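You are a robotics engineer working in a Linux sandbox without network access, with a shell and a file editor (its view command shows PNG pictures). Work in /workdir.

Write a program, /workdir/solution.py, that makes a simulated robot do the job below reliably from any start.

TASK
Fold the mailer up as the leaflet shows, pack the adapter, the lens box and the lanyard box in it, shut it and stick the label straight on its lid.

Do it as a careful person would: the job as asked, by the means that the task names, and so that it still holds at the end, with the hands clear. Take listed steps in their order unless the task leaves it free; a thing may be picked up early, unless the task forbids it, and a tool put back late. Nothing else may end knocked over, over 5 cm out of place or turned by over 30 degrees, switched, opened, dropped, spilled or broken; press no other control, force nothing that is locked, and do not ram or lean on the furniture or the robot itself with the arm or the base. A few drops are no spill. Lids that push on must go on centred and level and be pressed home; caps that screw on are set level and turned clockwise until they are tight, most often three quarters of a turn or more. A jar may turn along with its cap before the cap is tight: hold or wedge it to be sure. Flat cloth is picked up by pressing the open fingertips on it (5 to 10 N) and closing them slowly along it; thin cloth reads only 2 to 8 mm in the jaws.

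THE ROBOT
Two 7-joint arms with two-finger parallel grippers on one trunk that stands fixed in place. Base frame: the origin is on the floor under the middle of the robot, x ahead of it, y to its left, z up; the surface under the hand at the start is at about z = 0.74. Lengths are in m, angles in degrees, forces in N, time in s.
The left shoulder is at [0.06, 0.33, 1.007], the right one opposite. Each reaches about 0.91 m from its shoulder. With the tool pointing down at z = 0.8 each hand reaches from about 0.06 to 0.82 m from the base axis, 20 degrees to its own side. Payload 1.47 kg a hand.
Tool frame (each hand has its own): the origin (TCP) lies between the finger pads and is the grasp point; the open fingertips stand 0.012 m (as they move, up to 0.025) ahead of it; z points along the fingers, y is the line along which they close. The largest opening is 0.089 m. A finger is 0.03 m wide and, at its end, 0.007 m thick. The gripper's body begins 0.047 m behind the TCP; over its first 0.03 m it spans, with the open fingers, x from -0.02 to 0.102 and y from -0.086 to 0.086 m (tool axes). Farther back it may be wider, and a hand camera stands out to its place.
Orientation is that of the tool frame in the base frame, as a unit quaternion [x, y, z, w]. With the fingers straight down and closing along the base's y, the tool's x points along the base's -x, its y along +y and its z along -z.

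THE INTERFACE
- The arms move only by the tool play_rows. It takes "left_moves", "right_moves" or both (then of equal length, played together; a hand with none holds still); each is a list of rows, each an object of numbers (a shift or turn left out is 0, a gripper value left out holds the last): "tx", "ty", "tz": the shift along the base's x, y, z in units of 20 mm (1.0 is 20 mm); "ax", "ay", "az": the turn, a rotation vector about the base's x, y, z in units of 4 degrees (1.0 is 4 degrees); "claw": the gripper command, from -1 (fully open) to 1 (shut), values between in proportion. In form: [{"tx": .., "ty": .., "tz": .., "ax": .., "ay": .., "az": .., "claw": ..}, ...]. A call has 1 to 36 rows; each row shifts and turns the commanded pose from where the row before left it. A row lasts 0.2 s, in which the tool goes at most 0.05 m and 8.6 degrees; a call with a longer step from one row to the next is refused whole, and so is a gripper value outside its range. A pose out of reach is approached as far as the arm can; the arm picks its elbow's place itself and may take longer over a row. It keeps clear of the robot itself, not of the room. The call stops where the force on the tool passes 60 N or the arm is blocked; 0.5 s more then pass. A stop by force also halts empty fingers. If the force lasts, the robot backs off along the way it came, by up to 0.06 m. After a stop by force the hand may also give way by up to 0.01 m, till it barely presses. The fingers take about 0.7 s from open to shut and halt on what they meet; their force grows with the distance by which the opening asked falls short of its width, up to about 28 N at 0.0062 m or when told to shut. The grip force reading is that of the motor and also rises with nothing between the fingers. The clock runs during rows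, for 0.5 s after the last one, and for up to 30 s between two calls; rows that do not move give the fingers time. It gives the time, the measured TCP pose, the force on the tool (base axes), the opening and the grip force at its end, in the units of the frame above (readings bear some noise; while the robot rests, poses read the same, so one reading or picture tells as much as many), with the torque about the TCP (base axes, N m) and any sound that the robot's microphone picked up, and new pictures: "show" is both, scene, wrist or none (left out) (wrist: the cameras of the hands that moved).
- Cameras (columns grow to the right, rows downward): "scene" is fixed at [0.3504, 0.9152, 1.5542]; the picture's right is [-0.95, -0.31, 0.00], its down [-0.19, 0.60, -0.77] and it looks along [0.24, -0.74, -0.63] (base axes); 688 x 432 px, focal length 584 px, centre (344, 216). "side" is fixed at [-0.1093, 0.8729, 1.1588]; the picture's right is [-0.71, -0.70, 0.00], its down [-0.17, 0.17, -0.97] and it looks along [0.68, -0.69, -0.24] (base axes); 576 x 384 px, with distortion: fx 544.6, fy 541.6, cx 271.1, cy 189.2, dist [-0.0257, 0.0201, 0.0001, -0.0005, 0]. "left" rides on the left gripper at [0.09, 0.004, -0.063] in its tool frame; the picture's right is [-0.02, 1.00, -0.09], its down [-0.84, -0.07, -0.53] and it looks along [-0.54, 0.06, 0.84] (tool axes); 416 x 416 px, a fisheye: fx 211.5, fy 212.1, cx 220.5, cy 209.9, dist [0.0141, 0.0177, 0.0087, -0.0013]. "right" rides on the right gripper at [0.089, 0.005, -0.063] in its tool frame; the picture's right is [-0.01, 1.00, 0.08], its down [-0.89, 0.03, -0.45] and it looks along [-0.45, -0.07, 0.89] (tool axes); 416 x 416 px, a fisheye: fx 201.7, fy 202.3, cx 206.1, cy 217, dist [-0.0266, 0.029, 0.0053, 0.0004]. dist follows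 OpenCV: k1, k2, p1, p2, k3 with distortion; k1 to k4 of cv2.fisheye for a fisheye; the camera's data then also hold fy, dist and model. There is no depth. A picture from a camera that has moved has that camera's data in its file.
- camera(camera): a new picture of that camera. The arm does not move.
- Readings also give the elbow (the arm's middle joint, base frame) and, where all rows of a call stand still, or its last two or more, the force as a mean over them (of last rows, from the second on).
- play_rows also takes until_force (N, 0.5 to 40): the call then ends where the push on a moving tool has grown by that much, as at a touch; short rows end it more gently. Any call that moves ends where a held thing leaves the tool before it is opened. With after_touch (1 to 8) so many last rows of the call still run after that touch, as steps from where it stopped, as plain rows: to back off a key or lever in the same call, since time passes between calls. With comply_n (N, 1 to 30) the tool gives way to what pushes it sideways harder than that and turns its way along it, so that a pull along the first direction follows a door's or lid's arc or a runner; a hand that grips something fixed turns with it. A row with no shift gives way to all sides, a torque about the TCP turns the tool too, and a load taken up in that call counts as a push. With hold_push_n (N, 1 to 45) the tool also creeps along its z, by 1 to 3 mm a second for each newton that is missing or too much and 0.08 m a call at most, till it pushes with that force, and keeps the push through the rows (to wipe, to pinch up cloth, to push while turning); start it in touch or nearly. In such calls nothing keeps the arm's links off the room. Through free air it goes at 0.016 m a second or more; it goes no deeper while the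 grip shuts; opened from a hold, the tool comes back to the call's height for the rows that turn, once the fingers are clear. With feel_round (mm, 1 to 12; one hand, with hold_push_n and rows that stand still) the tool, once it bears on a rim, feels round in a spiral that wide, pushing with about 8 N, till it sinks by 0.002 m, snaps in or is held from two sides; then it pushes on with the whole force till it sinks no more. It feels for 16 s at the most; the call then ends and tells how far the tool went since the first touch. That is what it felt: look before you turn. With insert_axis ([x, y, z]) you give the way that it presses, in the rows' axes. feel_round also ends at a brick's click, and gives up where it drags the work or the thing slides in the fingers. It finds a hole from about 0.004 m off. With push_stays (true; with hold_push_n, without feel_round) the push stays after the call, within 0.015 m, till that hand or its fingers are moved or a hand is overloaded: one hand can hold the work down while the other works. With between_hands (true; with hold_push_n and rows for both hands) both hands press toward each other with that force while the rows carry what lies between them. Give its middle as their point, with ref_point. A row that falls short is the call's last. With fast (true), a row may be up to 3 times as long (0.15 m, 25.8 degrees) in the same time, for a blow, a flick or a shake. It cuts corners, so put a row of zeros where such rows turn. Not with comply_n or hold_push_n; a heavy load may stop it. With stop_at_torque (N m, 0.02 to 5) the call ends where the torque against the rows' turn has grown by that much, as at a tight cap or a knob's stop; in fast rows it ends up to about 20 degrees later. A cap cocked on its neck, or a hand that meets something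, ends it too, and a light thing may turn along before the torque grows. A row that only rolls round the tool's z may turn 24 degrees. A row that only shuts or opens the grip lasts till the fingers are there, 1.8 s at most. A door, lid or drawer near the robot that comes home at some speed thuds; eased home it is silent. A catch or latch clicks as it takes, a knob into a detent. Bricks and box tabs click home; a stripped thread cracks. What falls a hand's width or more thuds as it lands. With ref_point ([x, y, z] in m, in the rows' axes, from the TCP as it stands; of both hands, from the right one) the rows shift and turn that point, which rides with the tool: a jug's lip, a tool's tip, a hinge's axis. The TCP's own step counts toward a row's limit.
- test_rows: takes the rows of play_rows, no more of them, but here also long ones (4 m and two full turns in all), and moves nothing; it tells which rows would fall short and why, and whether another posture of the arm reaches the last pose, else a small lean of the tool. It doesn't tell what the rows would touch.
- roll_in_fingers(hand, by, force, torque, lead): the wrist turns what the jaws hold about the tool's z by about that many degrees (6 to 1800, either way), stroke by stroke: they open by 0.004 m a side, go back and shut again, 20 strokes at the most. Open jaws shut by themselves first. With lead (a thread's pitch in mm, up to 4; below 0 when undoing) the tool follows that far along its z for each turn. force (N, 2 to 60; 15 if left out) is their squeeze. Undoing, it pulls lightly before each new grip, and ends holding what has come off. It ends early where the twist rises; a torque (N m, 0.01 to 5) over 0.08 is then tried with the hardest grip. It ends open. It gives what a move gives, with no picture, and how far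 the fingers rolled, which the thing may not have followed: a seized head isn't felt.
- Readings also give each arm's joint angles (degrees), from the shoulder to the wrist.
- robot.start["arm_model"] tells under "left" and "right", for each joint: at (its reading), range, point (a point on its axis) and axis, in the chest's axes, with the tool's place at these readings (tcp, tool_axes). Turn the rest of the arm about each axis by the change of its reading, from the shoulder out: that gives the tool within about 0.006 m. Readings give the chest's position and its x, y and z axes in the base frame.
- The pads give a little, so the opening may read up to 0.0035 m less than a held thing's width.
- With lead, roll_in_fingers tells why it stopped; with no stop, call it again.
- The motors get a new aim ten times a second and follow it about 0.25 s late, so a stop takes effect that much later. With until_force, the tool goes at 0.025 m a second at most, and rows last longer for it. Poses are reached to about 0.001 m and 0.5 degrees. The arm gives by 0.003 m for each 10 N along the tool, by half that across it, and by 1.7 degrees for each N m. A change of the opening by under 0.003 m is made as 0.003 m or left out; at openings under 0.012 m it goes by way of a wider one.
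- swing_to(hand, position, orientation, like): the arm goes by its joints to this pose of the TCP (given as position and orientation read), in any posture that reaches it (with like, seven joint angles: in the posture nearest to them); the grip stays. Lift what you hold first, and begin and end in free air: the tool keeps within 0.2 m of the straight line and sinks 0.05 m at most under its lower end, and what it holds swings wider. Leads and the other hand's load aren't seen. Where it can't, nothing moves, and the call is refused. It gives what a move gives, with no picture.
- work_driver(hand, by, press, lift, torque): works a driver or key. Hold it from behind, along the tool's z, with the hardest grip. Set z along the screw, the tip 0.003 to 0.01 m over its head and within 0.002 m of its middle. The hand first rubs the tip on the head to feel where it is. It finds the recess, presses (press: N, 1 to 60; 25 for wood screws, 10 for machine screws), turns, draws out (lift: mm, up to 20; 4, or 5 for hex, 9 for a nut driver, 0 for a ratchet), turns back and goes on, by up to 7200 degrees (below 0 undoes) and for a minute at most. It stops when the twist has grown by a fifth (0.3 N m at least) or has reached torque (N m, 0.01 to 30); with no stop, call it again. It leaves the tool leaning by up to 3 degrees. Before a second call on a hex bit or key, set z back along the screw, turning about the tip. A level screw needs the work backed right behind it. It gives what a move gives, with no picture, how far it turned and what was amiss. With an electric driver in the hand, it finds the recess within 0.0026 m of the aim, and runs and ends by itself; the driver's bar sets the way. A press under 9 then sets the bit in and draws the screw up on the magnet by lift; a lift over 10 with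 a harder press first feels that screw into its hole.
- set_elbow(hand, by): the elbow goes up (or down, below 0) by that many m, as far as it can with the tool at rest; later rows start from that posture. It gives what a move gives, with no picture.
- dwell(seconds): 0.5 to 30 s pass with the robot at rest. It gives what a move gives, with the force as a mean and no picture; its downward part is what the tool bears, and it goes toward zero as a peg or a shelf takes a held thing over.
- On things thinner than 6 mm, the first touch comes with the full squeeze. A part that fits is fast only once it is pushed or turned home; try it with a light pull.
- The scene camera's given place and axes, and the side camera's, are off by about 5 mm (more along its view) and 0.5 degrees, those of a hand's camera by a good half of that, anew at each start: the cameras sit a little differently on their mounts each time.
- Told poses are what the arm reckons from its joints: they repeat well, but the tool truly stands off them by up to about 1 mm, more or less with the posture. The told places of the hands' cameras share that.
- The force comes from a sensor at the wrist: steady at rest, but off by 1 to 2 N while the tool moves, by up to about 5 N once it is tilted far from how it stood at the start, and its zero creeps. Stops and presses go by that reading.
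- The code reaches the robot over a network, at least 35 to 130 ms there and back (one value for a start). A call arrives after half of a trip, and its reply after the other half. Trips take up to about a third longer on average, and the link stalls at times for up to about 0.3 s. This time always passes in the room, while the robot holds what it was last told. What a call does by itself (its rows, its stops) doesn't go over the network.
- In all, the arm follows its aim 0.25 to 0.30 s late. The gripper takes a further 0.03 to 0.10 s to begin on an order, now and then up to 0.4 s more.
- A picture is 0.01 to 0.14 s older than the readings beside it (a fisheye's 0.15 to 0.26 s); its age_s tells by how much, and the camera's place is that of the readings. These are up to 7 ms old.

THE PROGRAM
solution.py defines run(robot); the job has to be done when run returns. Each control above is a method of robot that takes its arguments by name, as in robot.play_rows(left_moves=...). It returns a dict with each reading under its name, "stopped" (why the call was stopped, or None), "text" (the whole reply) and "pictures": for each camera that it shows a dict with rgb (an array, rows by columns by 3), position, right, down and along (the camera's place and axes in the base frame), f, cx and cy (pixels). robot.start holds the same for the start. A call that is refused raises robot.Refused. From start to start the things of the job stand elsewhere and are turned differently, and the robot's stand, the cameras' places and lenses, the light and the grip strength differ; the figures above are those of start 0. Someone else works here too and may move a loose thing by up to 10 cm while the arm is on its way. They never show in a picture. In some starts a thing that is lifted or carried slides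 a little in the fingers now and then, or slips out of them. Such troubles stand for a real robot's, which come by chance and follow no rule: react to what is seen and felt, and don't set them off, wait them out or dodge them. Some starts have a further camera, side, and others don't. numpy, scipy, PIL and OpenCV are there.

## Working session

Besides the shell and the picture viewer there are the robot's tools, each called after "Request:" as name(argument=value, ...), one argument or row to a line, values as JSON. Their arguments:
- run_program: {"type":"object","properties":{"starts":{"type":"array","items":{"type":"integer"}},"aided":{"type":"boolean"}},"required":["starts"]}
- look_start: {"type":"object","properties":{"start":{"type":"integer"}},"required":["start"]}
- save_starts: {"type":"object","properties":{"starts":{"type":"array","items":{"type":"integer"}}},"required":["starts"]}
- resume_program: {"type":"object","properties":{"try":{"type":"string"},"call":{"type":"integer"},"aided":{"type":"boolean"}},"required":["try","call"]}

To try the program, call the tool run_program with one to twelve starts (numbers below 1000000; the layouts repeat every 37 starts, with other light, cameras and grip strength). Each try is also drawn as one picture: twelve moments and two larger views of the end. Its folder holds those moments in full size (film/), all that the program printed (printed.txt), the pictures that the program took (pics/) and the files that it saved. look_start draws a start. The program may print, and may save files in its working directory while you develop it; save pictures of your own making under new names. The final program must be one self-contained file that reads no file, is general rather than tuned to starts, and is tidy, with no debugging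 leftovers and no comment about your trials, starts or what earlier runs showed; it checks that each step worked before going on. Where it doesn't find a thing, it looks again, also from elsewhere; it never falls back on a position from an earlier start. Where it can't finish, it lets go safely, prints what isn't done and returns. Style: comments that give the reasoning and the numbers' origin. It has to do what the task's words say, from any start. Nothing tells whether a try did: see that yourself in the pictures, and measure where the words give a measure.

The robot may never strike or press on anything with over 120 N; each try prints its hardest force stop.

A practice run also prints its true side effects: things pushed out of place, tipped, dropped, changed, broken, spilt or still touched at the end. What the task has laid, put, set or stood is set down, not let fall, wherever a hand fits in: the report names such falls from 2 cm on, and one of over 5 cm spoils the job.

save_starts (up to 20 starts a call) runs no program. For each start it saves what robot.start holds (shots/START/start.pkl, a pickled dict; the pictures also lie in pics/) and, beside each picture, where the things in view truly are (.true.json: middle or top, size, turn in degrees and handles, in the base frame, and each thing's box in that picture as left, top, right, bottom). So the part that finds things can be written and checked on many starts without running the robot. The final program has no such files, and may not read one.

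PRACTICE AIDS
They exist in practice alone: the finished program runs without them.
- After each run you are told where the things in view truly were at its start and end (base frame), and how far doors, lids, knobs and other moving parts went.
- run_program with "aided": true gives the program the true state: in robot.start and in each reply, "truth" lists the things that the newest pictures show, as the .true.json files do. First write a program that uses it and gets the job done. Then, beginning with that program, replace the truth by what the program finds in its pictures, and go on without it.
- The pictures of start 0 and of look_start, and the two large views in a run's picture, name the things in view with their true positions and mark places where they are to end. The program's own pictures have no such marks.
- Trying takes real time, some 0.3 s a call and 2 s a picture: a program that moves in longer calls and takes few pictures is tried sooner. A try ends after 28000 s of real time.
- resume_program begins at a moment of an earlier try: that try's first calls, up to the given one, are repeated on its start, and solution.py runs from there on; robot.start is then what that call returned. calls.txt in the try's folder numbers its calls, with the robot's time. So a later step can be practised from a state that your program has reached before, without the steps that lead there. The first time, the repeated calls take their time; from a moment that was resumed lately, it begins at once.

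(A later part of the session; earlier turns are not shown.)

```bash
cd /workdir && cat src/c_model.py src/d_vision.py
```

```text
# ---------------------------------------------------------------- the mailer

CARD = 2.8       # thickness of the board
HALF_U = 93.3    # from the middle of the base to the side walls' creases
HALF_V = 46.5    # from the middle of the base to the long walls' creases
WALL = 58.0      # height of a wall, crease to crease
LID = 90.0       # from the lid's hinge to the tuck flap's crease

Panel = namedtuple("Panel", "parent pivot axis outline")


def die_cut():
    """The blank's panels as measured on rectified pictures of it. u points to
    the right and v toward the lid; parents come before their children."""

    def whole(half):
        return half + [(-u, v) for u, v in reversed(half)]

    panels = {
        "base": (None, (0, 0), (1, 0), whole([(HALF_U, -HALF_V), (HALF_U, HALF_V)])),
        "front": ("base", (0, -HALF_V), (-1, 0),
                  whole([(4, -94), (9, -98), (11, -104.5), (90, -104.5), (90, -HALF_V)])),
        "back": ("base", (0, HALF_V), (1, 0), whole([(90, HALF_V), (90, 104.5)])),
        "lid": ("back", (0, 104.5), (1, 0), whole([(82.3, 104.5), (82.3, 194.5)])),
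        "tuck": ("lid", (0, 194.5), (1, 0),
                 whole([(76.5, 194.5), (76.5, 227), (74.5, 236), (69, 242.5), (60, 245)])),
    }
    ear = [(90, 50), (128, 50), (132, 54), (132, 88), (106, 102.3), (90, 102.3)]
    wing = [(82.3, 107.5), (95, 111), (108, 120), (120, 133), (131, 149), (131, 171), (82.3, 188)]
    for side, name in HAND.items():
        for part, parent, crease, outline in (
                ("front ear", "front", 90, [(u, -v) for u, v in ear]),
                ("back ear", "back", 90, ear),
                ("wing", "lid", 82.3, wing),
                ("outer", "base", HALF_U, [(HALF_U, -48), (151.3, -48), (151.3, 48), (HALF_U, 48)]),
                ("top", name + " outer", 151.3,
                 [(151.3, -43.7), (158.1, -43.7), (158.1, 43.7), (151.3, 43.7)]),
                ("inner", name + " top", 158.1,
                 [(158.1, -43.7), (214, -40.7), (214, 40.7), (158.1, 43.7)])):
            panels[f"{name} {part}"] = (parent, (side * crease, 0), (0, -side),
                                        [(side * u, v) for u, v in outline])
    return {name: Panel(parent, vec(*pivot, CARD / 2), vec(*axis, 0),
                        np.array([(u, v, CARD / 2) for u, v in outline]))
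            for name, (parent, pivot, axis, outline) in panels.items()}


PANELS = die_cut()


def panel_poses(angles):
    """Rotation and shift of each panel when the creases stand at `angles`."""
    poses = {}
    for name, panel in PANELS.items():
        rotation, shift = poses[panel.parent] if panel.parent else (np.eye(3), np.zeros(3))
        fold = turn(panel.axis, angles.get(name, 0.0))
        poses[name] = (rotation @ fold, shift + rotation @ (panel.pivot - fold @ panel.pivot))
    return poses


def folded(angles, name, u, v, above=0.0):
    """Where the flat blank's point (u, v) of a panel is after folding; `above`
    counts from the board's middle toward the face that lay upward."""
    rotation, shift = panel_poses(angles)[name]
    return rotation @ vec(u, v, CARD / 2 + above) + shift


BOX_TOP = WALL + CARD
LABEL_U = 15.0  # the leaflet shows the label this far right of the lid's middle
LABEL_SIZE = vec(80, 60, 0)
LABEL_HEIGHT = 75.5
# The feeder, in the frame of the label that lies on it, with v toward the feeder.
FEEDER_SIZE = vec(119, 109, 74)
FEEDER_MIDDLE = vec(0, 57, 0)
# Usual width, length and height; the true ones are fitted.
ITEMS = {"lens box": (40, 58, 22.5), "lanyard box": (35.5, 61.5, 18), "adapter": (40, 52, 27)}
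TRAY_SIZE = (126, 290, 10)
TRAY_FLOOR = 4.0


# ---------------------------------------------------------------- seeing

# Each thing's colour once the table is grey: middle and half width of the hue
# in degrees, and least saturation. The tray is bluish itself; print pales the boxes.
HUES = {"card": (43, 23, 0.4), "adapter": (220, 28, 0.4), "lens box": (355, 20, 0.28), "lanyard box": (130, 45, 0.2)}
# Right fits have some 0.9 of their outline on an edge, wrong ones about half at most.
GOOD_MATCH, SURE_MATCH = 0.6, 0.8

# The fitted values by name, and the share of the outline that lies on an edge.
Fit = namedtuple("Fit", "values match")


def square(size):
    return np.ones((size, size), np.uint8)


def sample(picture, pixels):
    """The picture's values at an array of (column, row); 0 outside it."""
    return ndimage.map_coordinates(picture, [pixels[..., 1], pixels[..., 0]], np.float32, order=1)


class View:
    """One picture of a hand's fisheye camera. `mount` is the shift and turn by
    which the camera sits off its told place; `balls` cover the robot's arms."""

    def __init__(self, picture, hand, mount, balls):
        self.hand, self.mount = hand, mount
        self.told = 1000 * np.array(picture["position"])
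        self.told_axes = Rotation.from_matrix(
            np.column_stack([picture[key] for key in ("right", "down", "along")])).as_matrix()
        self.focal, self.centre = vec(picture["f"], picture["fy"]), vec(picture["cx"], picture["cy"])
        self.lens = np.r_[picture["dist"][::-1], 1.0]
        rgb = np.float32(picture["rgb"])
        rays = self.rays(np.dstack(np.indices(rgb.shape[:2])[::-1]))
        # The lens draws a circle; all that is black and joins a corner is outside it.
        lit = cv2.blur(rgb.max(axis=2), (7, 7)) > 25
        circle = cv2.fillConvexPoly(np.zeros(lit.shape, np.uint8), cv2.convexHull(cv2.findNonZero(np.uint8(lit))), 1)
        self.known = cv2.erode(circle, square(9))
        for middle, radius in balls:
            toward = middle - self.eye
            self.known[rays @ toward > np.sqrt(max(toward @ toward - radius**2, 0))] = 0
        # The brighter half of the pale pixels is table, which gives the camera's cast.
        pale = rgb[(self.known > 0) & (rgb.min(axis=2) > 0.68 * rgb.max(axis=2))]
        pale = np.vstack([pale, [170, 170, 170]])
        grey = np.median(pale[pale.sum(axis=1) >= np.percentile(pale.sum(axis=1), 60)], axis=0)
        self.colours = np.float32(rgb / np.maximum(grey, 1))
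        self._masks = {}

    @property
    def eye(self):
        return self.told + self.told_axes @ self.mount[:3]

    @property
    def axes(self):
        return self.told_axes @ from_rotvec(self.mount[3:])

    def _bent(self, angle):
        return angle * np.polyval(self.lens, np.minimum(angle, 1.2) ** 2)

    def project(self, points):
        local = (points - self.eye) @ self.axes
        across = np.hypot(local[..., :1], local[..., 1:2]) + 1e-9
        return self.centre + self.focal * local[..., :2] / across * self._bent(np.arctan2(across, local[..., 2:]))

    def rays(self, pixels):
        flat = (pixels - self.centre) / self.focal
        radius, angles = np.linalg.norm(flat, axis=-1, keepdims=True) + 1e-9, np.linspace(0, 2, 200)
        angle = np.interp(radius, self._bent(angles), angles)
        return np.concatenate([flat / radius * np.sin(angle), np.cos(angle)], axis=-1) @ self.axes.T

    def on_level(self, pixels, z):
        rays = self.rays(pixels)
        return self.eye + rays * (z - self.eye[2]) / np.minimum(rays[..., 2:], -0.05)

    def mask(self, tint):
        """1 where the picture has a thing's hue, or is "dark", and 0 elsewhere.
        Pixels on the border get their share, which places edges within them."""
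        if tint not in self._masks:
            smooth = cv2.GaussianBlur(self.colours, (0, 0), 0.7)
            hue, saturation, value = cv2.split(cv2.cvtColor(smooth, cv2.COLOR_RGB2HSV))
            if tint == "dark":
                level = -smooth.mean(axis=2) ** 2  # the lens blurs light, not grey values
                hard = level > -0.3
            else:
                level, (middle, width, least) = saturation * value, HUES[tint]
                hard = (np.abs(wrap(hue - middle)) < width) & (saturation > least) & (level > 0.06)
            hard = cv2.medianBlur(np.uint8(hard), 3)
            low, high = cv2.erode(level, square(5)), cv2.dilate(level, square(5))
            border = cv2.morphologyEx(hard, cv2.MORPH_GRADIENT, square(3))
            mask = np.float32(np.where(border, (level - low) / (high - low + 1e-6), hard))
            if tint in ITEMS:  # they are convex, so their white print is filled in
                count, groups = cv2.connectedComponents(cv2.dilate(hard, square(17)))
                for group in range(1, count):
                    cv2.fillConvexPoly(hard, cv2.convexHull(cv2.findNonZero(hard * (groups == group))), 1)
                mask = np.maximum(mask, cv2.erode(hard, square(3)))
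            self._masks[tint] = mask
        return self._masks[tint]

    def patches(self, tint, z):
        """Where the largest patches of a tint lie, if at this height."""
        hard = cv2.morphologyEx(np.uint8(self.mask(tint) > 0.5) * self.known, cv2.MORPH_CLOSE, square(5))
        _, labels, stats, _ = cv2.connectedComponentsWithStats(hard)
        areas = stats[1:, cv2.CC_STAT_AREA]
        return [self.on_level(np.argwhere(labels == 1 + index)[:, ::-1], z).mean(axis=0)
                for index in np.argsort(-areas)[:8] if areas[index] > 30]

    def draw(self, outlines):
        """The outlines' pixels, and their silhouette. Each outline comes with
        1 if it has the tint and with 0 if it hides what has."""
        pixels = self.project(np.vstack([outline for outline, _ in outlines]))
        parts = np.split(pixels, np.cumsum([len(outline) for outline, _ in outlines])[:-1])
        picture = np.zeros_like(self.known)
        for part, (_, filled) in zip(parts, outlines):
            cv2.fillPoly(picture, [np.int32(16 * part)], filled, shift=4)
        return parts, picture

    def edges(self, tint, outlines, reach):
        """For the outlines' points on the silhouette: their numbers, outward
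        normals, pixels, and the distances to the nearest edge (or infinity)."""
        parts, picture = self.draw(outlines)
        pixels = np.vstack(parts)
        along = np.vstack([np.roll(part, 1, axis=0) - np.roll(part, -1, axis=0) for part in parts])
        normals = unit(along[:, ::-1] * (1, -1) + 1e-9)
        outward = sample(picture, pixels - 2.5 * normals) - sample(picture, pixels + 2.5 * normals)
        numbers = np.flatnonzero((np.abs(outward) > 0.9) & (sample(self.known, pixels) > 0.9))
        pixels, normals = pixels[numbers], normals[numbers] * np.sign(outward[numbers, None])
        steps = np.arange(-reach, reach + 0.1, 0.5)
        lines = pixels[:, None] + steps[:, None] * normals[:, None]
        profiles = sample(self.mask(tint), lines) - 0.5
        inside, outside = profiles[:, :-1], profiles[:, 1:]
        crossed = (inside > 0) & (outside <= 0) & (sample(self.known, lines[:, 1:]) > 0.9)
        gaps = np.where(crossed, steps[:-1] + 0.5 * inside / np.maximum(inside - outside, 1e-6), np.inf)
        return numbers, normals, pixels, gaps[np.arange(len(gaps)), np.abs(gaps).argmin(axis=1)]


def cover(views, tint, shape, values):
    """Pixels of the tint within the shape's silhouette, less the other ones."""
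    total = 0.0
    for view in views:
        inside = view.draw(shape(values, view))[1] & view.known
        total += (2 * cv2.mean(view.mask(tint), inside)[0] - 1) * cv2.countNonZero(inside)
    return total


def fit_area(views, tint, shape, values, spreads):
    """Changes one value at a time, in ever finer steps, while the cover grows."""
    best = cover(views, tint, shape, values)
    for scale in (1, 0.5, 0.25):
        for _ in range(8):
            before = best
            for (name, spread), sign in product(spreads.items(), (1, -1)):
                trial = {**values, name: values[name] + sign * scale * spread}
                score = cover(views, tint, shape, trial)
                if score > best + 0.002 * abs(best):
                    values, best = trial, score
            if best == before:
                break
    return values


def fit_edges(views, tint, shape, values, spreads, expected):
    """Gauss-Newton steps that lay the silhouette on the pictures' edges. What
    the pictures don't tell stays as expected."""
    names, scales = list(spreads), vec(*spreads.values())

    def pixels_at(trial, view):
        return view.project(np.vstack([outline for outline, _ in shape(trial, view)]))

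    for reach in (8, 6, 4, 3, 2, 2):
        rows = [np.eye(len(names))]
        targets = [vec(*(expected[name] - values[name] for name in names)) / scales]
        for view in views:
            numbers, normals, pixels, gaps = view.edges(tint, shape(values, view), reach)
            gaps = np.clip(gaps, -reach, reach)
            weights = 1 - (gaps / reach) ** 2
            moved = [pixels_at({**values, name: values[name] + spreads[name] / 100}, view)[numbers] - pixels
                     for name in names]
            rows.append(100 * (weights * np.sum(np.array(moved) * normals, axis=2)).T)
            targets.append(weights * gaps)
        step = scales * np.linalg.lstsq(np.vstack(rows), np.concatenate(targets), rcond=None)[0]
        values = {**values, **{name: values[name] + change for name, change in zip(names, step)}}
    gaps = np.concatenate([view.edges(tint, shape(values, view), 2)[3] for view in views])
    # A shape that is nearly all hidden would match anything.
    least = 0.1 * len(pixels_at(values, views[0]))
    return Fit(values, np.sum(np.abs(gaps) < 1.5) / max(len(gaps), least))


def fit(views, tint, shape, values, spreads):
    """Fits the values that have a spread, from about the right ones."""
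    return fit_edges(views, tint, shape, fit_area(views, tint, shape, values, spreads), spreads, values)


def search(views, tint, shape, values, spreads, height):
    """Fits a shape to each patch of its tint within the arms' reach, from the
    turns that cover it best, until one matches."""
    best, z = Fit(None, 0.0), values["z"] + height
    placing = {name: spreads[name] for name in ("x", "y", "yaw")}

    def laid_on(view, place, yaw):
        trial = {**values, "x": place[0], "y": place[1], "yaw": yaw}
        drawn = np.argwhere(view.draw(shape(trial, view))[1] & view.known)[::7, ::-1]
        x, y, _ = 2 * place - view.on_level(drawn, z).mean(axis=0) if len(drawn) else place
        return {**trial, "x": x, "y": y}

    for view in views:
        for place in view.patches(tint, z):
            if place[0] < 300 or np.hypot(*place[:2]) > 1100:
                continue
            starts = sorted((laid_on(view, place, yaw) for yaw in range(-180, 180, 15)),
                            key=partial(cover, [view], tint, shape))
            start = max((fit_area(views, tint, shape, each, placing) for each in starts[-5:]),
                        key=partial(cover, views, tint, shape))
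            best = max(best, fit_edges(views, tint, shape, start, spreads, start), key=lambda each: each.match)
            if best.match > SURE_MATCH:
                return best
    return best


# Shapes give, for a set of values and a view, the outlines that `draw` takes.

def dotted(corners, gap=5.0):
    """Points along a closed outline."""
    corners = np.array(corners, float)
    return np.vstack([np.linspace(first, second, int(np.linalg.norm(second - first) / gap) + 1, endpoint=False)
                      for first, second in zip(corners, np.roll(corners, -1, axis=0))])


RIMS = {name: dotted(panel.outline) for name, panel in PANELS.items()}
SQUARE = dotted([(-0.5, -0.5, 0), (0.5, -0.5, 0), (0.5, 0.5, 0), (-0.5, 0.5, 0)], 0.07)
CUBE = [np.roll(SQUARE + (0, 0, z), axis, axis=1) + (0, 0, 0.5) for axis in range(3) for z in (-0.5, 0.5)]


def frame_of(values):
    return Frame((values["x"], values["y"], values["z"]), values["yaw"])


def values_of(frame):
    return dict(zip(("x", "y", "z", "yaw"), (*frame.origin, frame.yaw)))


def sized(z, size):
    return dict(zip(("z", "width", "length", "height"), (z, *size)))


def size_of(values):
    return vec(values["width"], values["length"], values["height"])


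def mailer_shape(values, view):
    """The cut edges are dark, so only the face toward the camera counts."""
    frame, outlines = frame_of(values), []
    eye = frame.local(view.eye)
    for name, (rotation, shift) in panel_poses(values).items():
        rim, normal = RIMS[name] @ rotation.T + shift, rotation[:, 2]
        outlines.append((frame.point(rim + normal * np.tanh((eye - rim[0]) @ normal / 10) * CARD / 2), 1))
    return outlines


def block_shape(values, view):
    frame, size = frame_of(values), size_of(values)
    return [(frame.point(face * size), 1) for face in CUBE]


def boxed_shape(mailer):
    return block_shape


def feeder_shape(values, view):
    """The dark feeder with the white label on it, in the label's frame."""
    frame = frame_of(values)
    return ([(frame.point(face * FEEDER_SIZE + FEEDER_MIDDLE), 1) for face in CUBE]
            + [(frame.point(SQUARE * LABEL_SIZE + LABEL_HEIGHT * UP), 0)])


def labelled_shape(values, view):
    """The mailer with the label on it or, tilted, in a hand above it. The
    label's place is that of its middle in the mailer's frame."""
    turned = values["tilt"] @ turn(UP, values["turn"])
    label = SQUARE * LABEL_SIZE @ turned.T + (values["u"], values["v"], values["height"])
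    return mailer_shape(values, view) + [(frame_of(values).point(label), 0)]


def flap_angle(view, mailer, name):
    """The angle of a flap that is seen against other card, by its dark cut edge."""
    chroma = np.ptp(view.colours, axis=2)
    around = cv2.morphologyEx(chroma, cv2.MORPH_CLOSE, square(7))
    lines = cv2.GaussianBlur(view.known * (around - chroma) / (around + 0.1), (0, 0), 1.2)

    def darkness(angle):
        rotation, shift = panel_poses({**mailer, name: angle})[name]
        return sample(lines, view.project(frame_of(mailer).point(RIMS[name] @ rotation.T + shift))).mean()

    return max(range(-10, 150, 2), key=darkness)


def other_card(views, mailer):
    """Rings round what else has the card's colour, as laid out on the table.
    These are the pictures on the leaflet, which reach nearly to its edges."""
    ring, rings = 18 * np.array([(cos(angle), sin(angle), 0) for angle in range(0, 360, 45)]), []
    for view in views:
        blank = cv2.dilate(view.draw(mailer_shape(mailer, view))[1], square(11))
        count, groups = cv2.connectedComponents(cv2.morphologyEx(
            np.uint8(view.mask("card") > 0.5) & view.known & (1 - blank), cv2.MORPH_CLOSE, square(41)))
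        for group in range(1, count):
            pixels = cv2.convexHull(cv2.findNonZero(np.uint8(groups == group)))[:, 0]
            points = view.on_level(pixels, mailer["z"])
            # Things on the floor are seen past the table's front edge.
            if cv2.contourArea(pixels) > 60 and points[:, 0].min() > mailer["x"]:
                rings.append((points[:, None] + ring).reshape(-1, 3))
    return rings
```

```bash
cd /workdir && cat src/e_plan.py; sed -n 1,260p src/f_job.py
```

```text
# ---------------------------------------------------------------- finding room

def area(u_from, u_to, v_from, v_to):
    return dotted([(u_from, v_from, 0), (u_to, v_from, 0), (u_to, v_to, 0), (u_from, v_to, 0)], 25)


def lack(room, wanted):
    """A cost that rises as the room falls short of what is wanted."""
    return (np.maximum(wanted - room, 0) / 10) ** 2


REACH = 700.0  # from a shoulder to the wrist, with some bend left in the elbow
PINCH_U = 203.0  # here an inner side wall is narrow enough for the open jaws
BLANK = np.vstack([dotted(panel.outline, 40) for panel in PANELS.values()])
BASE = area(-HALF_U, HALF_U, -HALF_V, HALF_V)
# What the card and the hands sweep, in the mailer's frame: first within the
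# height of the tray's things, then within that of the feeder; last, how far out
# each wrist goes. There is not always room for all at once, so the mailer may
# shift once its left side is up.
FLAT_WORK = (np.vstack([BLANK, area(-165, -90, -105, 170), area(-218, 218, -52, 52)]),
             np.vstack([area(-300, -100, -120, 205), area(90, 235, -100, 90)]),
             {-1: (-320, 150), 1: (115, 25)})
BOX_WORK = (np.vstack([area(-165, 220, -55, 55), area(-150, 165, -105, 105)]),
            np.vstack([area(-250, 285, -115, 115), area(-130, 200, 115, 170)]),
            {-1: (0, 0), 1: (245, 145)})

# A hand that pinches the blank's wall on one side, its camera toward a heading.
Pinch = namedtuple("Pinch", "side wall camera")


class Floorplan:
    """Chooses where the mailer is worked on, and how the blank gets there."""

    CELL, CORNER, CELLS = 3, vec(0, -750), (400, 500)
    X, Y, YAW = np.arange(390, 750, 15), np.arange(-330, 540, 15), np.arange(-180, 180, 7.5)

    def __init__(self, tray, tall, table, shoulders):
        """`tray` and `table` are points that span them; `tall` is a list of such."""
        self.shoulders = shoulders
        self.tall = self._distances(tall)
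        self.low = np.minimum(self.tall, self._distances([tray]))
        self.table = -self._distances([table])
        self.x, self.y, self.yaw = np.meshgrid(self.X, self.Y, self.YAW, indexing="ij")

    def _distances(self, things):
        """Each cell's distance from the things' hulls, below 0 within them."""
        taken = np.zeros(self.CELLS, np.uint8)
        for points in things:
            cells = np.int32(np.round((points[:, :2] - self.CORNER) / self.CELL))
            cv2.fillConvexPoly(taken, cv2.convexHull(cells[:, ::-1].copy()), 1)
        return self.CELL * (ndimage.distance_transform_edt(1 - taken) - ndimage.distance_transform_edt(taken))

    def room(self, distances, points):
        """For each pose of the mailer, the least distance at these points of it."""
        least = np.zeros(self.x.shape)
        for index, yaw in enumerate(self.YAW):
            turned = (points @ turn(UP, yaw).T)[:, :2] - self.CORNER
            rows, columns = (np.clip(np.int32((turned[:, [axis]] + line) / self.CELL + 0.5), 0, self.CELLS[axis] - 1)
                             for axis, line in enumerate((self.X, self.Y)))
            least[..., index] = distances[rows[:, :, None], columns[:, None]].min(axis=0)
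        return least

    def _to_shoulder(self, side, u, v):
        """For each pose, the level way from this point of the mailer to a shoulder."""
        return self.shoulders[side][:2, None, None, None] - (self.x + u * cos(self.yaw) - v * sin(self.yaw),
                                                             self.y + u * sin(self.yaw) + v * cos(self.yaw))

    def work_cost(self, swept):
        """Both arms work at ease on a mailer that faces them half a metre ahead."""
        unease = ((self.x - 505) / 60) ** 2 + (self.y / 80) ** 2 + (wrap(self.yaw + 90) / 15) ** 2
        for side, point in swept[2].items():
            unease += lack(REACH - np.hypot(*self._to_shoulder(side, *point)), 0)
        return (unease + unease**2 / 2 + 3 * lack(self.room(self.low, swept[0]), 12)
                + 3 * lack(self.room(self.tall, swept[1]), 12) + lack(self.room(self.table, BASE), 25))

    def frame(self, node, z):
        return Frame((self.x.flat[node], self.y.flat[node], z), self.yaw.flat[node])

    def distance(self, frame):
        """Each pose's distance from this one; a degree moves the blank's ends by 3 mm."""
        return np.linalg.norm([self.x - frame.origin[0], self.y - frame.origin[1],
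                               3 * wrap(self.yaw - frame.yaw)], axis=0)

    def box_place(self, frame):
        return self.frame(np.argmin(self.work_cost(BOX_WORK) + self.distance(frame) / 40), frame.origin[2])

    def free_spot(self, mailer):
        """A clear place on the table to the mailer's left, in easy reach."""
        spot, reach = np.zeros((1, 3)), np.hypot(self.x - self.shoulders[-1][0], self.y - self.shoulders[-1][1])
        beside = -mailer.local(np.stack([self.x, self.y, 0 * self.x], axis=-1))[..., 0]
        cost = (lack(self.room(self.low, spot), 50) + lack(self.room(self.tall, spot), 120) + lack(beside, 200)
                + lack(self.room(self.table, spot), 40) + ((reach - 560) / 40) ** 2)
        return self.frame(np.argmin(cost), mailer.origin[2]).origin

    def _strain(self, pinch):
        """What it costs to hold the blank so at each pose."""
        u, outward = pinch.wall * PINCH_U, cos(pinch.camera)
        back = self._to_shoulder(pinch.side, u, 0)
        reach = np.hypot(*back)
        # The wrist's last joint meets its stops when the camera points at the shoulder.
        off_stop = np.abs(wrap(self.yaw + pinch.camera - heading(*back)))
        hand = np.vstack([area(u - 25, u + 25, -86, 86), [(u + 110 * outward, 0, 0)]])
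        return (lack(REACH - reach, 25) + lack(reach, 280) + lack(3 * off_stop, 75)
                + lack(self.room(self.tall, hand), 20) + lack(self.room(self.low, area(u - 15, u + 15, -52, 52)), 15))

    def next_carry(self, frame):
        """The pinch and the poses of the first leg of the cheapest way to the
        work place, or None once the blank lies there. The graph has a layer of
        poses for each pinch, joined by a first one in which the blank lies free."""
        cost, start = self.work_cost(FLAT_WORK) + 0.01 * self.work_cost(BOX_WORK), np.argmin(self.distance(frame))
        if cost.flat[start] < cost.min() + 0.7:
            return None
        crowding = (1 + lack(self.room(self.low, BLANK), 20) ** 2
                    + lack(self.room(self.table, area(-60, 60, 0, 110)), 20) ** 2)
        pinches = [Pinch(*each) for each in product(HAND, HAND, (0, 180))]
        free, links = np.arange(cost.size).reshape(cost.shape), []
        for layer, pinch in enumerate(pinches, 1):
            nodes, strain = free + layer * cost.size, self._strain(pinch) ** 2
            usable, toll = strain < 200, crowding + strain
            links.append((20 + 5 * strain[usable], free[usable], nodes[usable]))
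            for axis in range(3):
                joined = usable & np.roll(usable, 1, axis)
                if axis < 2:  # only the yaw wraps round
                    joined[(slice(None),) * axis + (0,)] = False
                links.append(((toll + np.roll(toll, 1, axis))[joined], nodes[joined], np.roll(nodes, 1, axis)[joined]))
        tolls, *ends = map(np.concatenate, zip(*links))
        graph = sparse.csr_matrix((tolls, ends), shape=[(len(pinches) + 1) * cost.size] * 2)
        _, following = dijkstra(graph, directed=False, indices=np.argmin(cost), return_predecessors=True)
        leg = [following[start]]
        if leg[0] < 0:
            raise Trouble("no hand can bring the blank to a place to work at")
        while following[leg[-1]] >= cost.size:
            leg.append(following[leg[-1]])
        return pinches[leg[0] // cost.size - 1], [self.frame(node % cost.size, frame.origin[2]) for node in leg]


# ---------------------------------------------------------------- looking round

MAILER_SPREADS = {"x": 12, "y": 12, "yaw": 5}
FEEDER_SPREADS = {"x": 10, "y": 10, "yaw": 6}
ITEM_SPREADS = {"x": 8, "y": 8, "yaw": 10, "width": 2, "length": 3, "height": 0.6}
MOUNT_SPREADS = (2, 2, 5, 0.3, 0.3, 0.3)  # the data sheet's errors, most along the view


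def arc(first, last, step=10):
    """Angles from just after `first` up to `last`."""
    return np.linspace(first, last, int(abs(last - first) / step) + 2)[1:]


def stay(seconds):
    return Way(rows=round(5 * seconds))


def check(condition, trouble):
    if not condition:
        raise Trouble(trouble)


class Bench:
    """What is known of the things on the table, and the moves and looks that
    all steps share. A side, -1 or 1, names the left or the right hand."""

    def __init__(self, robot):
        self.robot, self.hands = robot, Hands(robot)
        self.mounts = {hand: np.zeros(6) for hand in HANDS}
        self.mailer = {"z": 740.0}  # its pose and the angles of its creases
        self.feeder, self.tray, self.leaflet, self.plan = None, None, [], None
        self.packed = {}  # name: width

    @property
    def frame(self):
        return frame_of(self.mailer)

    @property
    def table(self):
        return self.mailer["z"]

    def at(self, side, tip, tool, opening=0.0, frame=None, **details):
        """A waypoint in the mailer's frame, with +u toward that hand's side,
        or in another frame as it is."""
        return self.hands.way(HAND[side], frame or self.frame.mirrored(side), tip, tool, opening, **details)

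    def shifted(self, side, shift, **details):
        return Way(self.hands.command[HAND[side]].position + shift, **details)

    def facing(self, side, point):
        """The frame under a shoulder with v toward a point, and the point's v."""
        shoulder = self.hands.arms[HAND[side]].shoulder[:2]
        out = point[:2] - shoulder
        return Frame((*shoulder, self.table), heading(*out) - 90), np.linalg.norm(out)

    def go(self, side, ways, other=(), **options):
        """Moves a hand, and the other one along. Tells whether a touch ended it."""
        stopped = self.hands.move({HAND[side]: ways, HAND[-side]: other}, **options)
        check(not stopped or "as much as was asked" in stopped, stopped)
        return bool(stopped)

    def travel(self, side, way, height=165, **options):
        """Crosses over to a pose, high enough to dip without meeting the feeder."""
        stopped = self.hands.travel(HAND[side], way, self.table + height, **options)
        check(not stopped, stopped)

    def overlook(self, side, x=420, y=190, z=260):
        """Holds a camera high over the table, looking straight down."""
        self.travel(side, self.at(side, (side * y, x, z), aim(90, 0, -30), OPEN, Frame((0, 0, self.table), -90)), 220)

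    def park(self, side):
        self.overlook(side, 470, 400, 240)

    def station(self, side):
        """Beside the mailer, where the camera looks down along its walls."""
        self.travel(side, self.at(side, (200, 0, 125), aim(180, 30)))

    def look(self, side):
        hand = HAND[side]
        self.hands.reply = self.robot.dwell(seconds=0.5)  # a picture is up to 0.26 s old
        picture = self.robot.camera(camera=hand)["pictures"][hand]
        return View(picture, hand, self.mounts[hand], self.hands.balls(hand))

    def lookouts(self, sides, views=()):
        """The views at hand, and then new ones from one place after another."""
        if views:
            yield views
        for place in ((420, 190, 260), (500, 340, 280), (560, 160, 280)):
            for side in sides:
                self.overlook(side, *place)
            yield [self.look(side) for side in sides]

    @staticmethod
    def find(name, lookouts, *sought):
        """Searches set after set of views. Returns the values and those views."""
        for views in lookouts:
            found = search(views, *sought)
            if found.match > GOOD_MATCH:
                return found.values, views
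        raise Trouble(f"the {name} is not to be seen")

    def locate(self, side, *creases):
        """Takes the mailer's pose and these creases' angles from a new picture.
        If it isn't near where it was, it is searched for."""
        views, spreads = [self.look(side)], {**MAILER_SPREADS, **dict.fromkeys(creases, 8)}
        values, match = fit(views, "card", mailer_shape, self.mailer, spreads)
        for name, angle in product(creases, (0, 45, 90)):
            if match < SURE_MATCH and abs(angle - self.mailer[name]) > 20:
                other = fit(views, "card", mailer_shape, {**self.mailer, name: angle}, spreads)
                values, match = other if other.match > match + 0.05 else (values, match)
        if match < GOOD_MATCH:
            before = self.hands.command[HAND[side]]
            values, views = self.find("mailer", self.lookouts([side], views), "card", mailer_shape,
                                      self.mailer, spreads, 20)
            self.travel(side, before)
        self.mailer = values
        return views[0]

    def touch_blank(self, side):
        """The table's height, felt through the panel nearest to that arm."""
        spots = self.frame.point([(0, 0, 0), (0, 150, 0), (-120, 0, 0), (120, 0, 0)])
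        frame, ahead = min((self.facing(side, spot) for spot in spots), key=lambda each: abs(each[1] - 500))
        above = partial(self.at, side, tool=aim(90), frame=frame, corner=DOWN)
        self.travel(side, above((0, ahead, 14)))
        check(self.go(side, [above((0, ahead, -6), rows=14)], until_force=3), "the blank was not felt")
        self.hands.reply = self.robot.dwell(seconds=0.5)
        height = self.hands.fingertips(HAND[side])[2] - CARD
        self.go(side, [above((0, ahead, 120))])
        return height

    def calibrate(self, views, spreads):
        """Fits how the cameras sit on the hands, along with the flat blank's
        pose: only the true mounts make views from all sides agree."""
        mounts = {(hand, index): spread for hand in HANDS for index, spread in enumerate(MOUNT_SPREADS)}

        def shape(values, view):
            view.mount[:] = [values[view.hand, index] for index in range(6)]
            return mailer_shape(values, view)

        start = {**self.mailer, **dict.fromkeys(mounts, 0.0)}
        values, match = fit_edges(views, "card", shape, start, {**spreads, **mounts}, start)
        self.mailer = {name: values[name] for name in self.mailer}
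        return match > 0.9

    def survey(self):
        """Finds the blank, the table's height and what stands round about."""
        spreads = {**MAILER_SPREADS, "z": 8}
        self.mailer, views = self.find("blank", self.lookouts((1, -1)), "card", mailer_shape,
                                       {**self.mailer, **dict.fromkeys(PANELS, 0.0)}, spreads, CARD)
        middle = self.frame.point((0, 50, 0))
        near = 1 if middle[1] < 0 else -1
        for side in (-near, near):
            self.park(-side)
            frame, ahead = self.facing(side, middle)
            ahead = min(ahead, 570)
            for tip, tool in (((-30, ahead, 170), aim(180)), ((0, ahead - 40, 130), aim(90, 0, -25)),
                              ((30, ahead, 170), aim(0))):
                self.travel(side, self.at(side, tip, tool, OPEN, frame))
                views.append(self.look(side))
        check(self.calibrate(views, spreads), "the blank moved while it was being looked at")
        self.mailer["z"] = self.touch_blank(near)
        check(self.calibrate(views, MAILER_SPREADS), "the table was not felt where it was seen")
        self.park(near)
        views = [self.look(1), self.look(-1)] + views[:2]
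        self.feeder, _ = self.find("label", self.lookouts([1], views[::2]), "dark", feeder_shape,
                                   {"z": self.table}, FEEDER_SPREADS, 50)
        self.find_tray(views[1::2])
        self.leaflet = other_card(views, self.mailer)

    def find_tray(self, views):
        """The floor is as dark as the tray, so it is sought under its row of things."""
        places = []
        for name, size in ITEMS.items():
            item, views = self.find(name, self.lookouts([-1], views), name, block_shape,
                                    sized(self.table + TRAY_FLOOR, size), ITEM_SPREADS, 15)
            places.append(frame_of(item).origin)
        row = max((first - second for first, second in product(places, places)), key=np.linalg.norm)
        under = values_of(Frame(np.mean(places, axis=0), heading(*row[:2]) + 90))
        self.tray = fit(views, "dark", block_shape, {**under, **sized(self.table, TRAY_SIZE)},
                        {**MAILER_SPREADS, "width": 6, "length": 8}).values

    def floorplan(self, standing):
        """The table reaches at least round all that stands, or stood, on it."""
        tray = frame_of(self.tray).point(SQUARE * size_of(self.tray))
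        feeder = frame_of(self.feeder).point(SQUARE * FEEDER_SIZE + FEEDER_MIDDLE)
        label = frame_of(self.feeder).point(SQUARE * LABEL_SIZE)
        return Floorplan(tray, [feeder, label, *self.leaflet], np.vstack([tray, feeder, standing]),
                         {side: self.hands.arms[hand].shoulder for side, hand in HAND.items()})


# ---------------------------------------------------------------- folding

INWARD = vec(-1, 0, 0)
FORWARD = vec(0, -1, 0)


class Folding(Bench):
    """A crease comes to rest at a little over half the angle to which it was
    bent, so what is to stand upright by itself is bent far over and held."""

    def on_face(self, side, angles, panel, u, v, tool, **details):
        """The shut fingertips against the outer face of a folded panel."""
        normal = panel_poses(angles)[panel][0] @ UP
        return self.at(side, folded(angles, panel, u, v, -CARD / 2), tool, corner=normal, **details)

    def pressing(self, side, u, v, force, lean=12, opening=0.0):
        """Waypoints that set the fingertips down and hold the card there."""
        above = partial(self.at, side, tool=aim(0, lean), opening=opening, corner=DOWN)
        return [above((u, v, CARD + 14)), above((u, v, CARD), rows=2), above((u, v, CARD), push=force, rows=3)]

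    def tipped(self, side, way, degrees, pivot=115):
        """A waypoint that goes along as the mailer is tipped toward that side."""
        point, tipping = self.frame.point((side * pivot, 0, 0)), turn(self.frame.axes[:, 1], side * degrees)
        return way._replace(position=point + tipping @ (way.position - point), tool=tipping @ way.tool)

    def pinch_blank(self, side, wall, camera):
        """Takes an inner side wall by its edges. Returns how to place that grip."""
        def jaws(z=0.0, opening=76.0, frame=None, **details):
            way = self.at(side, (wall * PINCH_U, 0, z), aim(camera), 84, frame or self.frame, **details)
            return way._replace(opening=opening)

        for _ in range(3):  # the blank may be moved while the hand is on its way
            above = jaws(105, OPEN)
            self.travel(side, above)
            self.locate(side)
            if np.linalg.norm(jaws(105).position - above.position) < 10:
                break
        self.go(side, [jaws(90, OPEN), jaws(12, OPEN), jaws(-0.7, OPEN, rows=4), stay(0.6), jaws(-0.7), PAUSE]); self.note('pinch', side)
        check(80 < self.hands.opening(HAND[side]) < 86.5, "the blank's side wall is not in the jaws")
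        return jaws

    def place_blank(self):
        """Drags the blank to where both hands have room, facing the robot."""
        self.plan = self.floorplan(self.frame.point(0.9 * BLANK))
        for _ in range(6):
            carry = self.plan.next_carry(self.frame)
            if carry is None:
                return
            pinch, frames = carry
            planned, jaws = self.frame, self.pinch_blank(*pinch)
            if np.linalg.norm(self.frame.origin - planned.origin) < 15:
                # Should it slip out, the hand stops, and it lies about there.
                hand = HAND[pinch.side]
                self.hands.move({hand: [jaws(3)] + [jaws(4, frame=frame) for frame in frames[1:]]}, carrying=True)
                self.mailer.update(values_of(min(frames, key=lambda frame: np.linalg.norm(
                    jaws(4, frame=frame).position - self.hands.position(hand)))))
            self.go(pinch.side, [self.shifted(pinch.side, 3 * DOWN), PAUSE, Way(opening=OPEN),
                                 self.shifted(pinch.side, 12 * UP, rows=2), jaws(125, OPEN)])
            self.locate(pinch.side)
            self.park(pinch.side)
        raise Trouble("the blank does not follow the hand")

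    def roomy_side(self):
        """The hand with more room between its shoulder and the front wall."""
        return 1 if self.frame.point((0, -250, 0))[1] > 0 else -1

    def raise_front(self):
        """One hand lifts its side of the blank, so that the other can take
```

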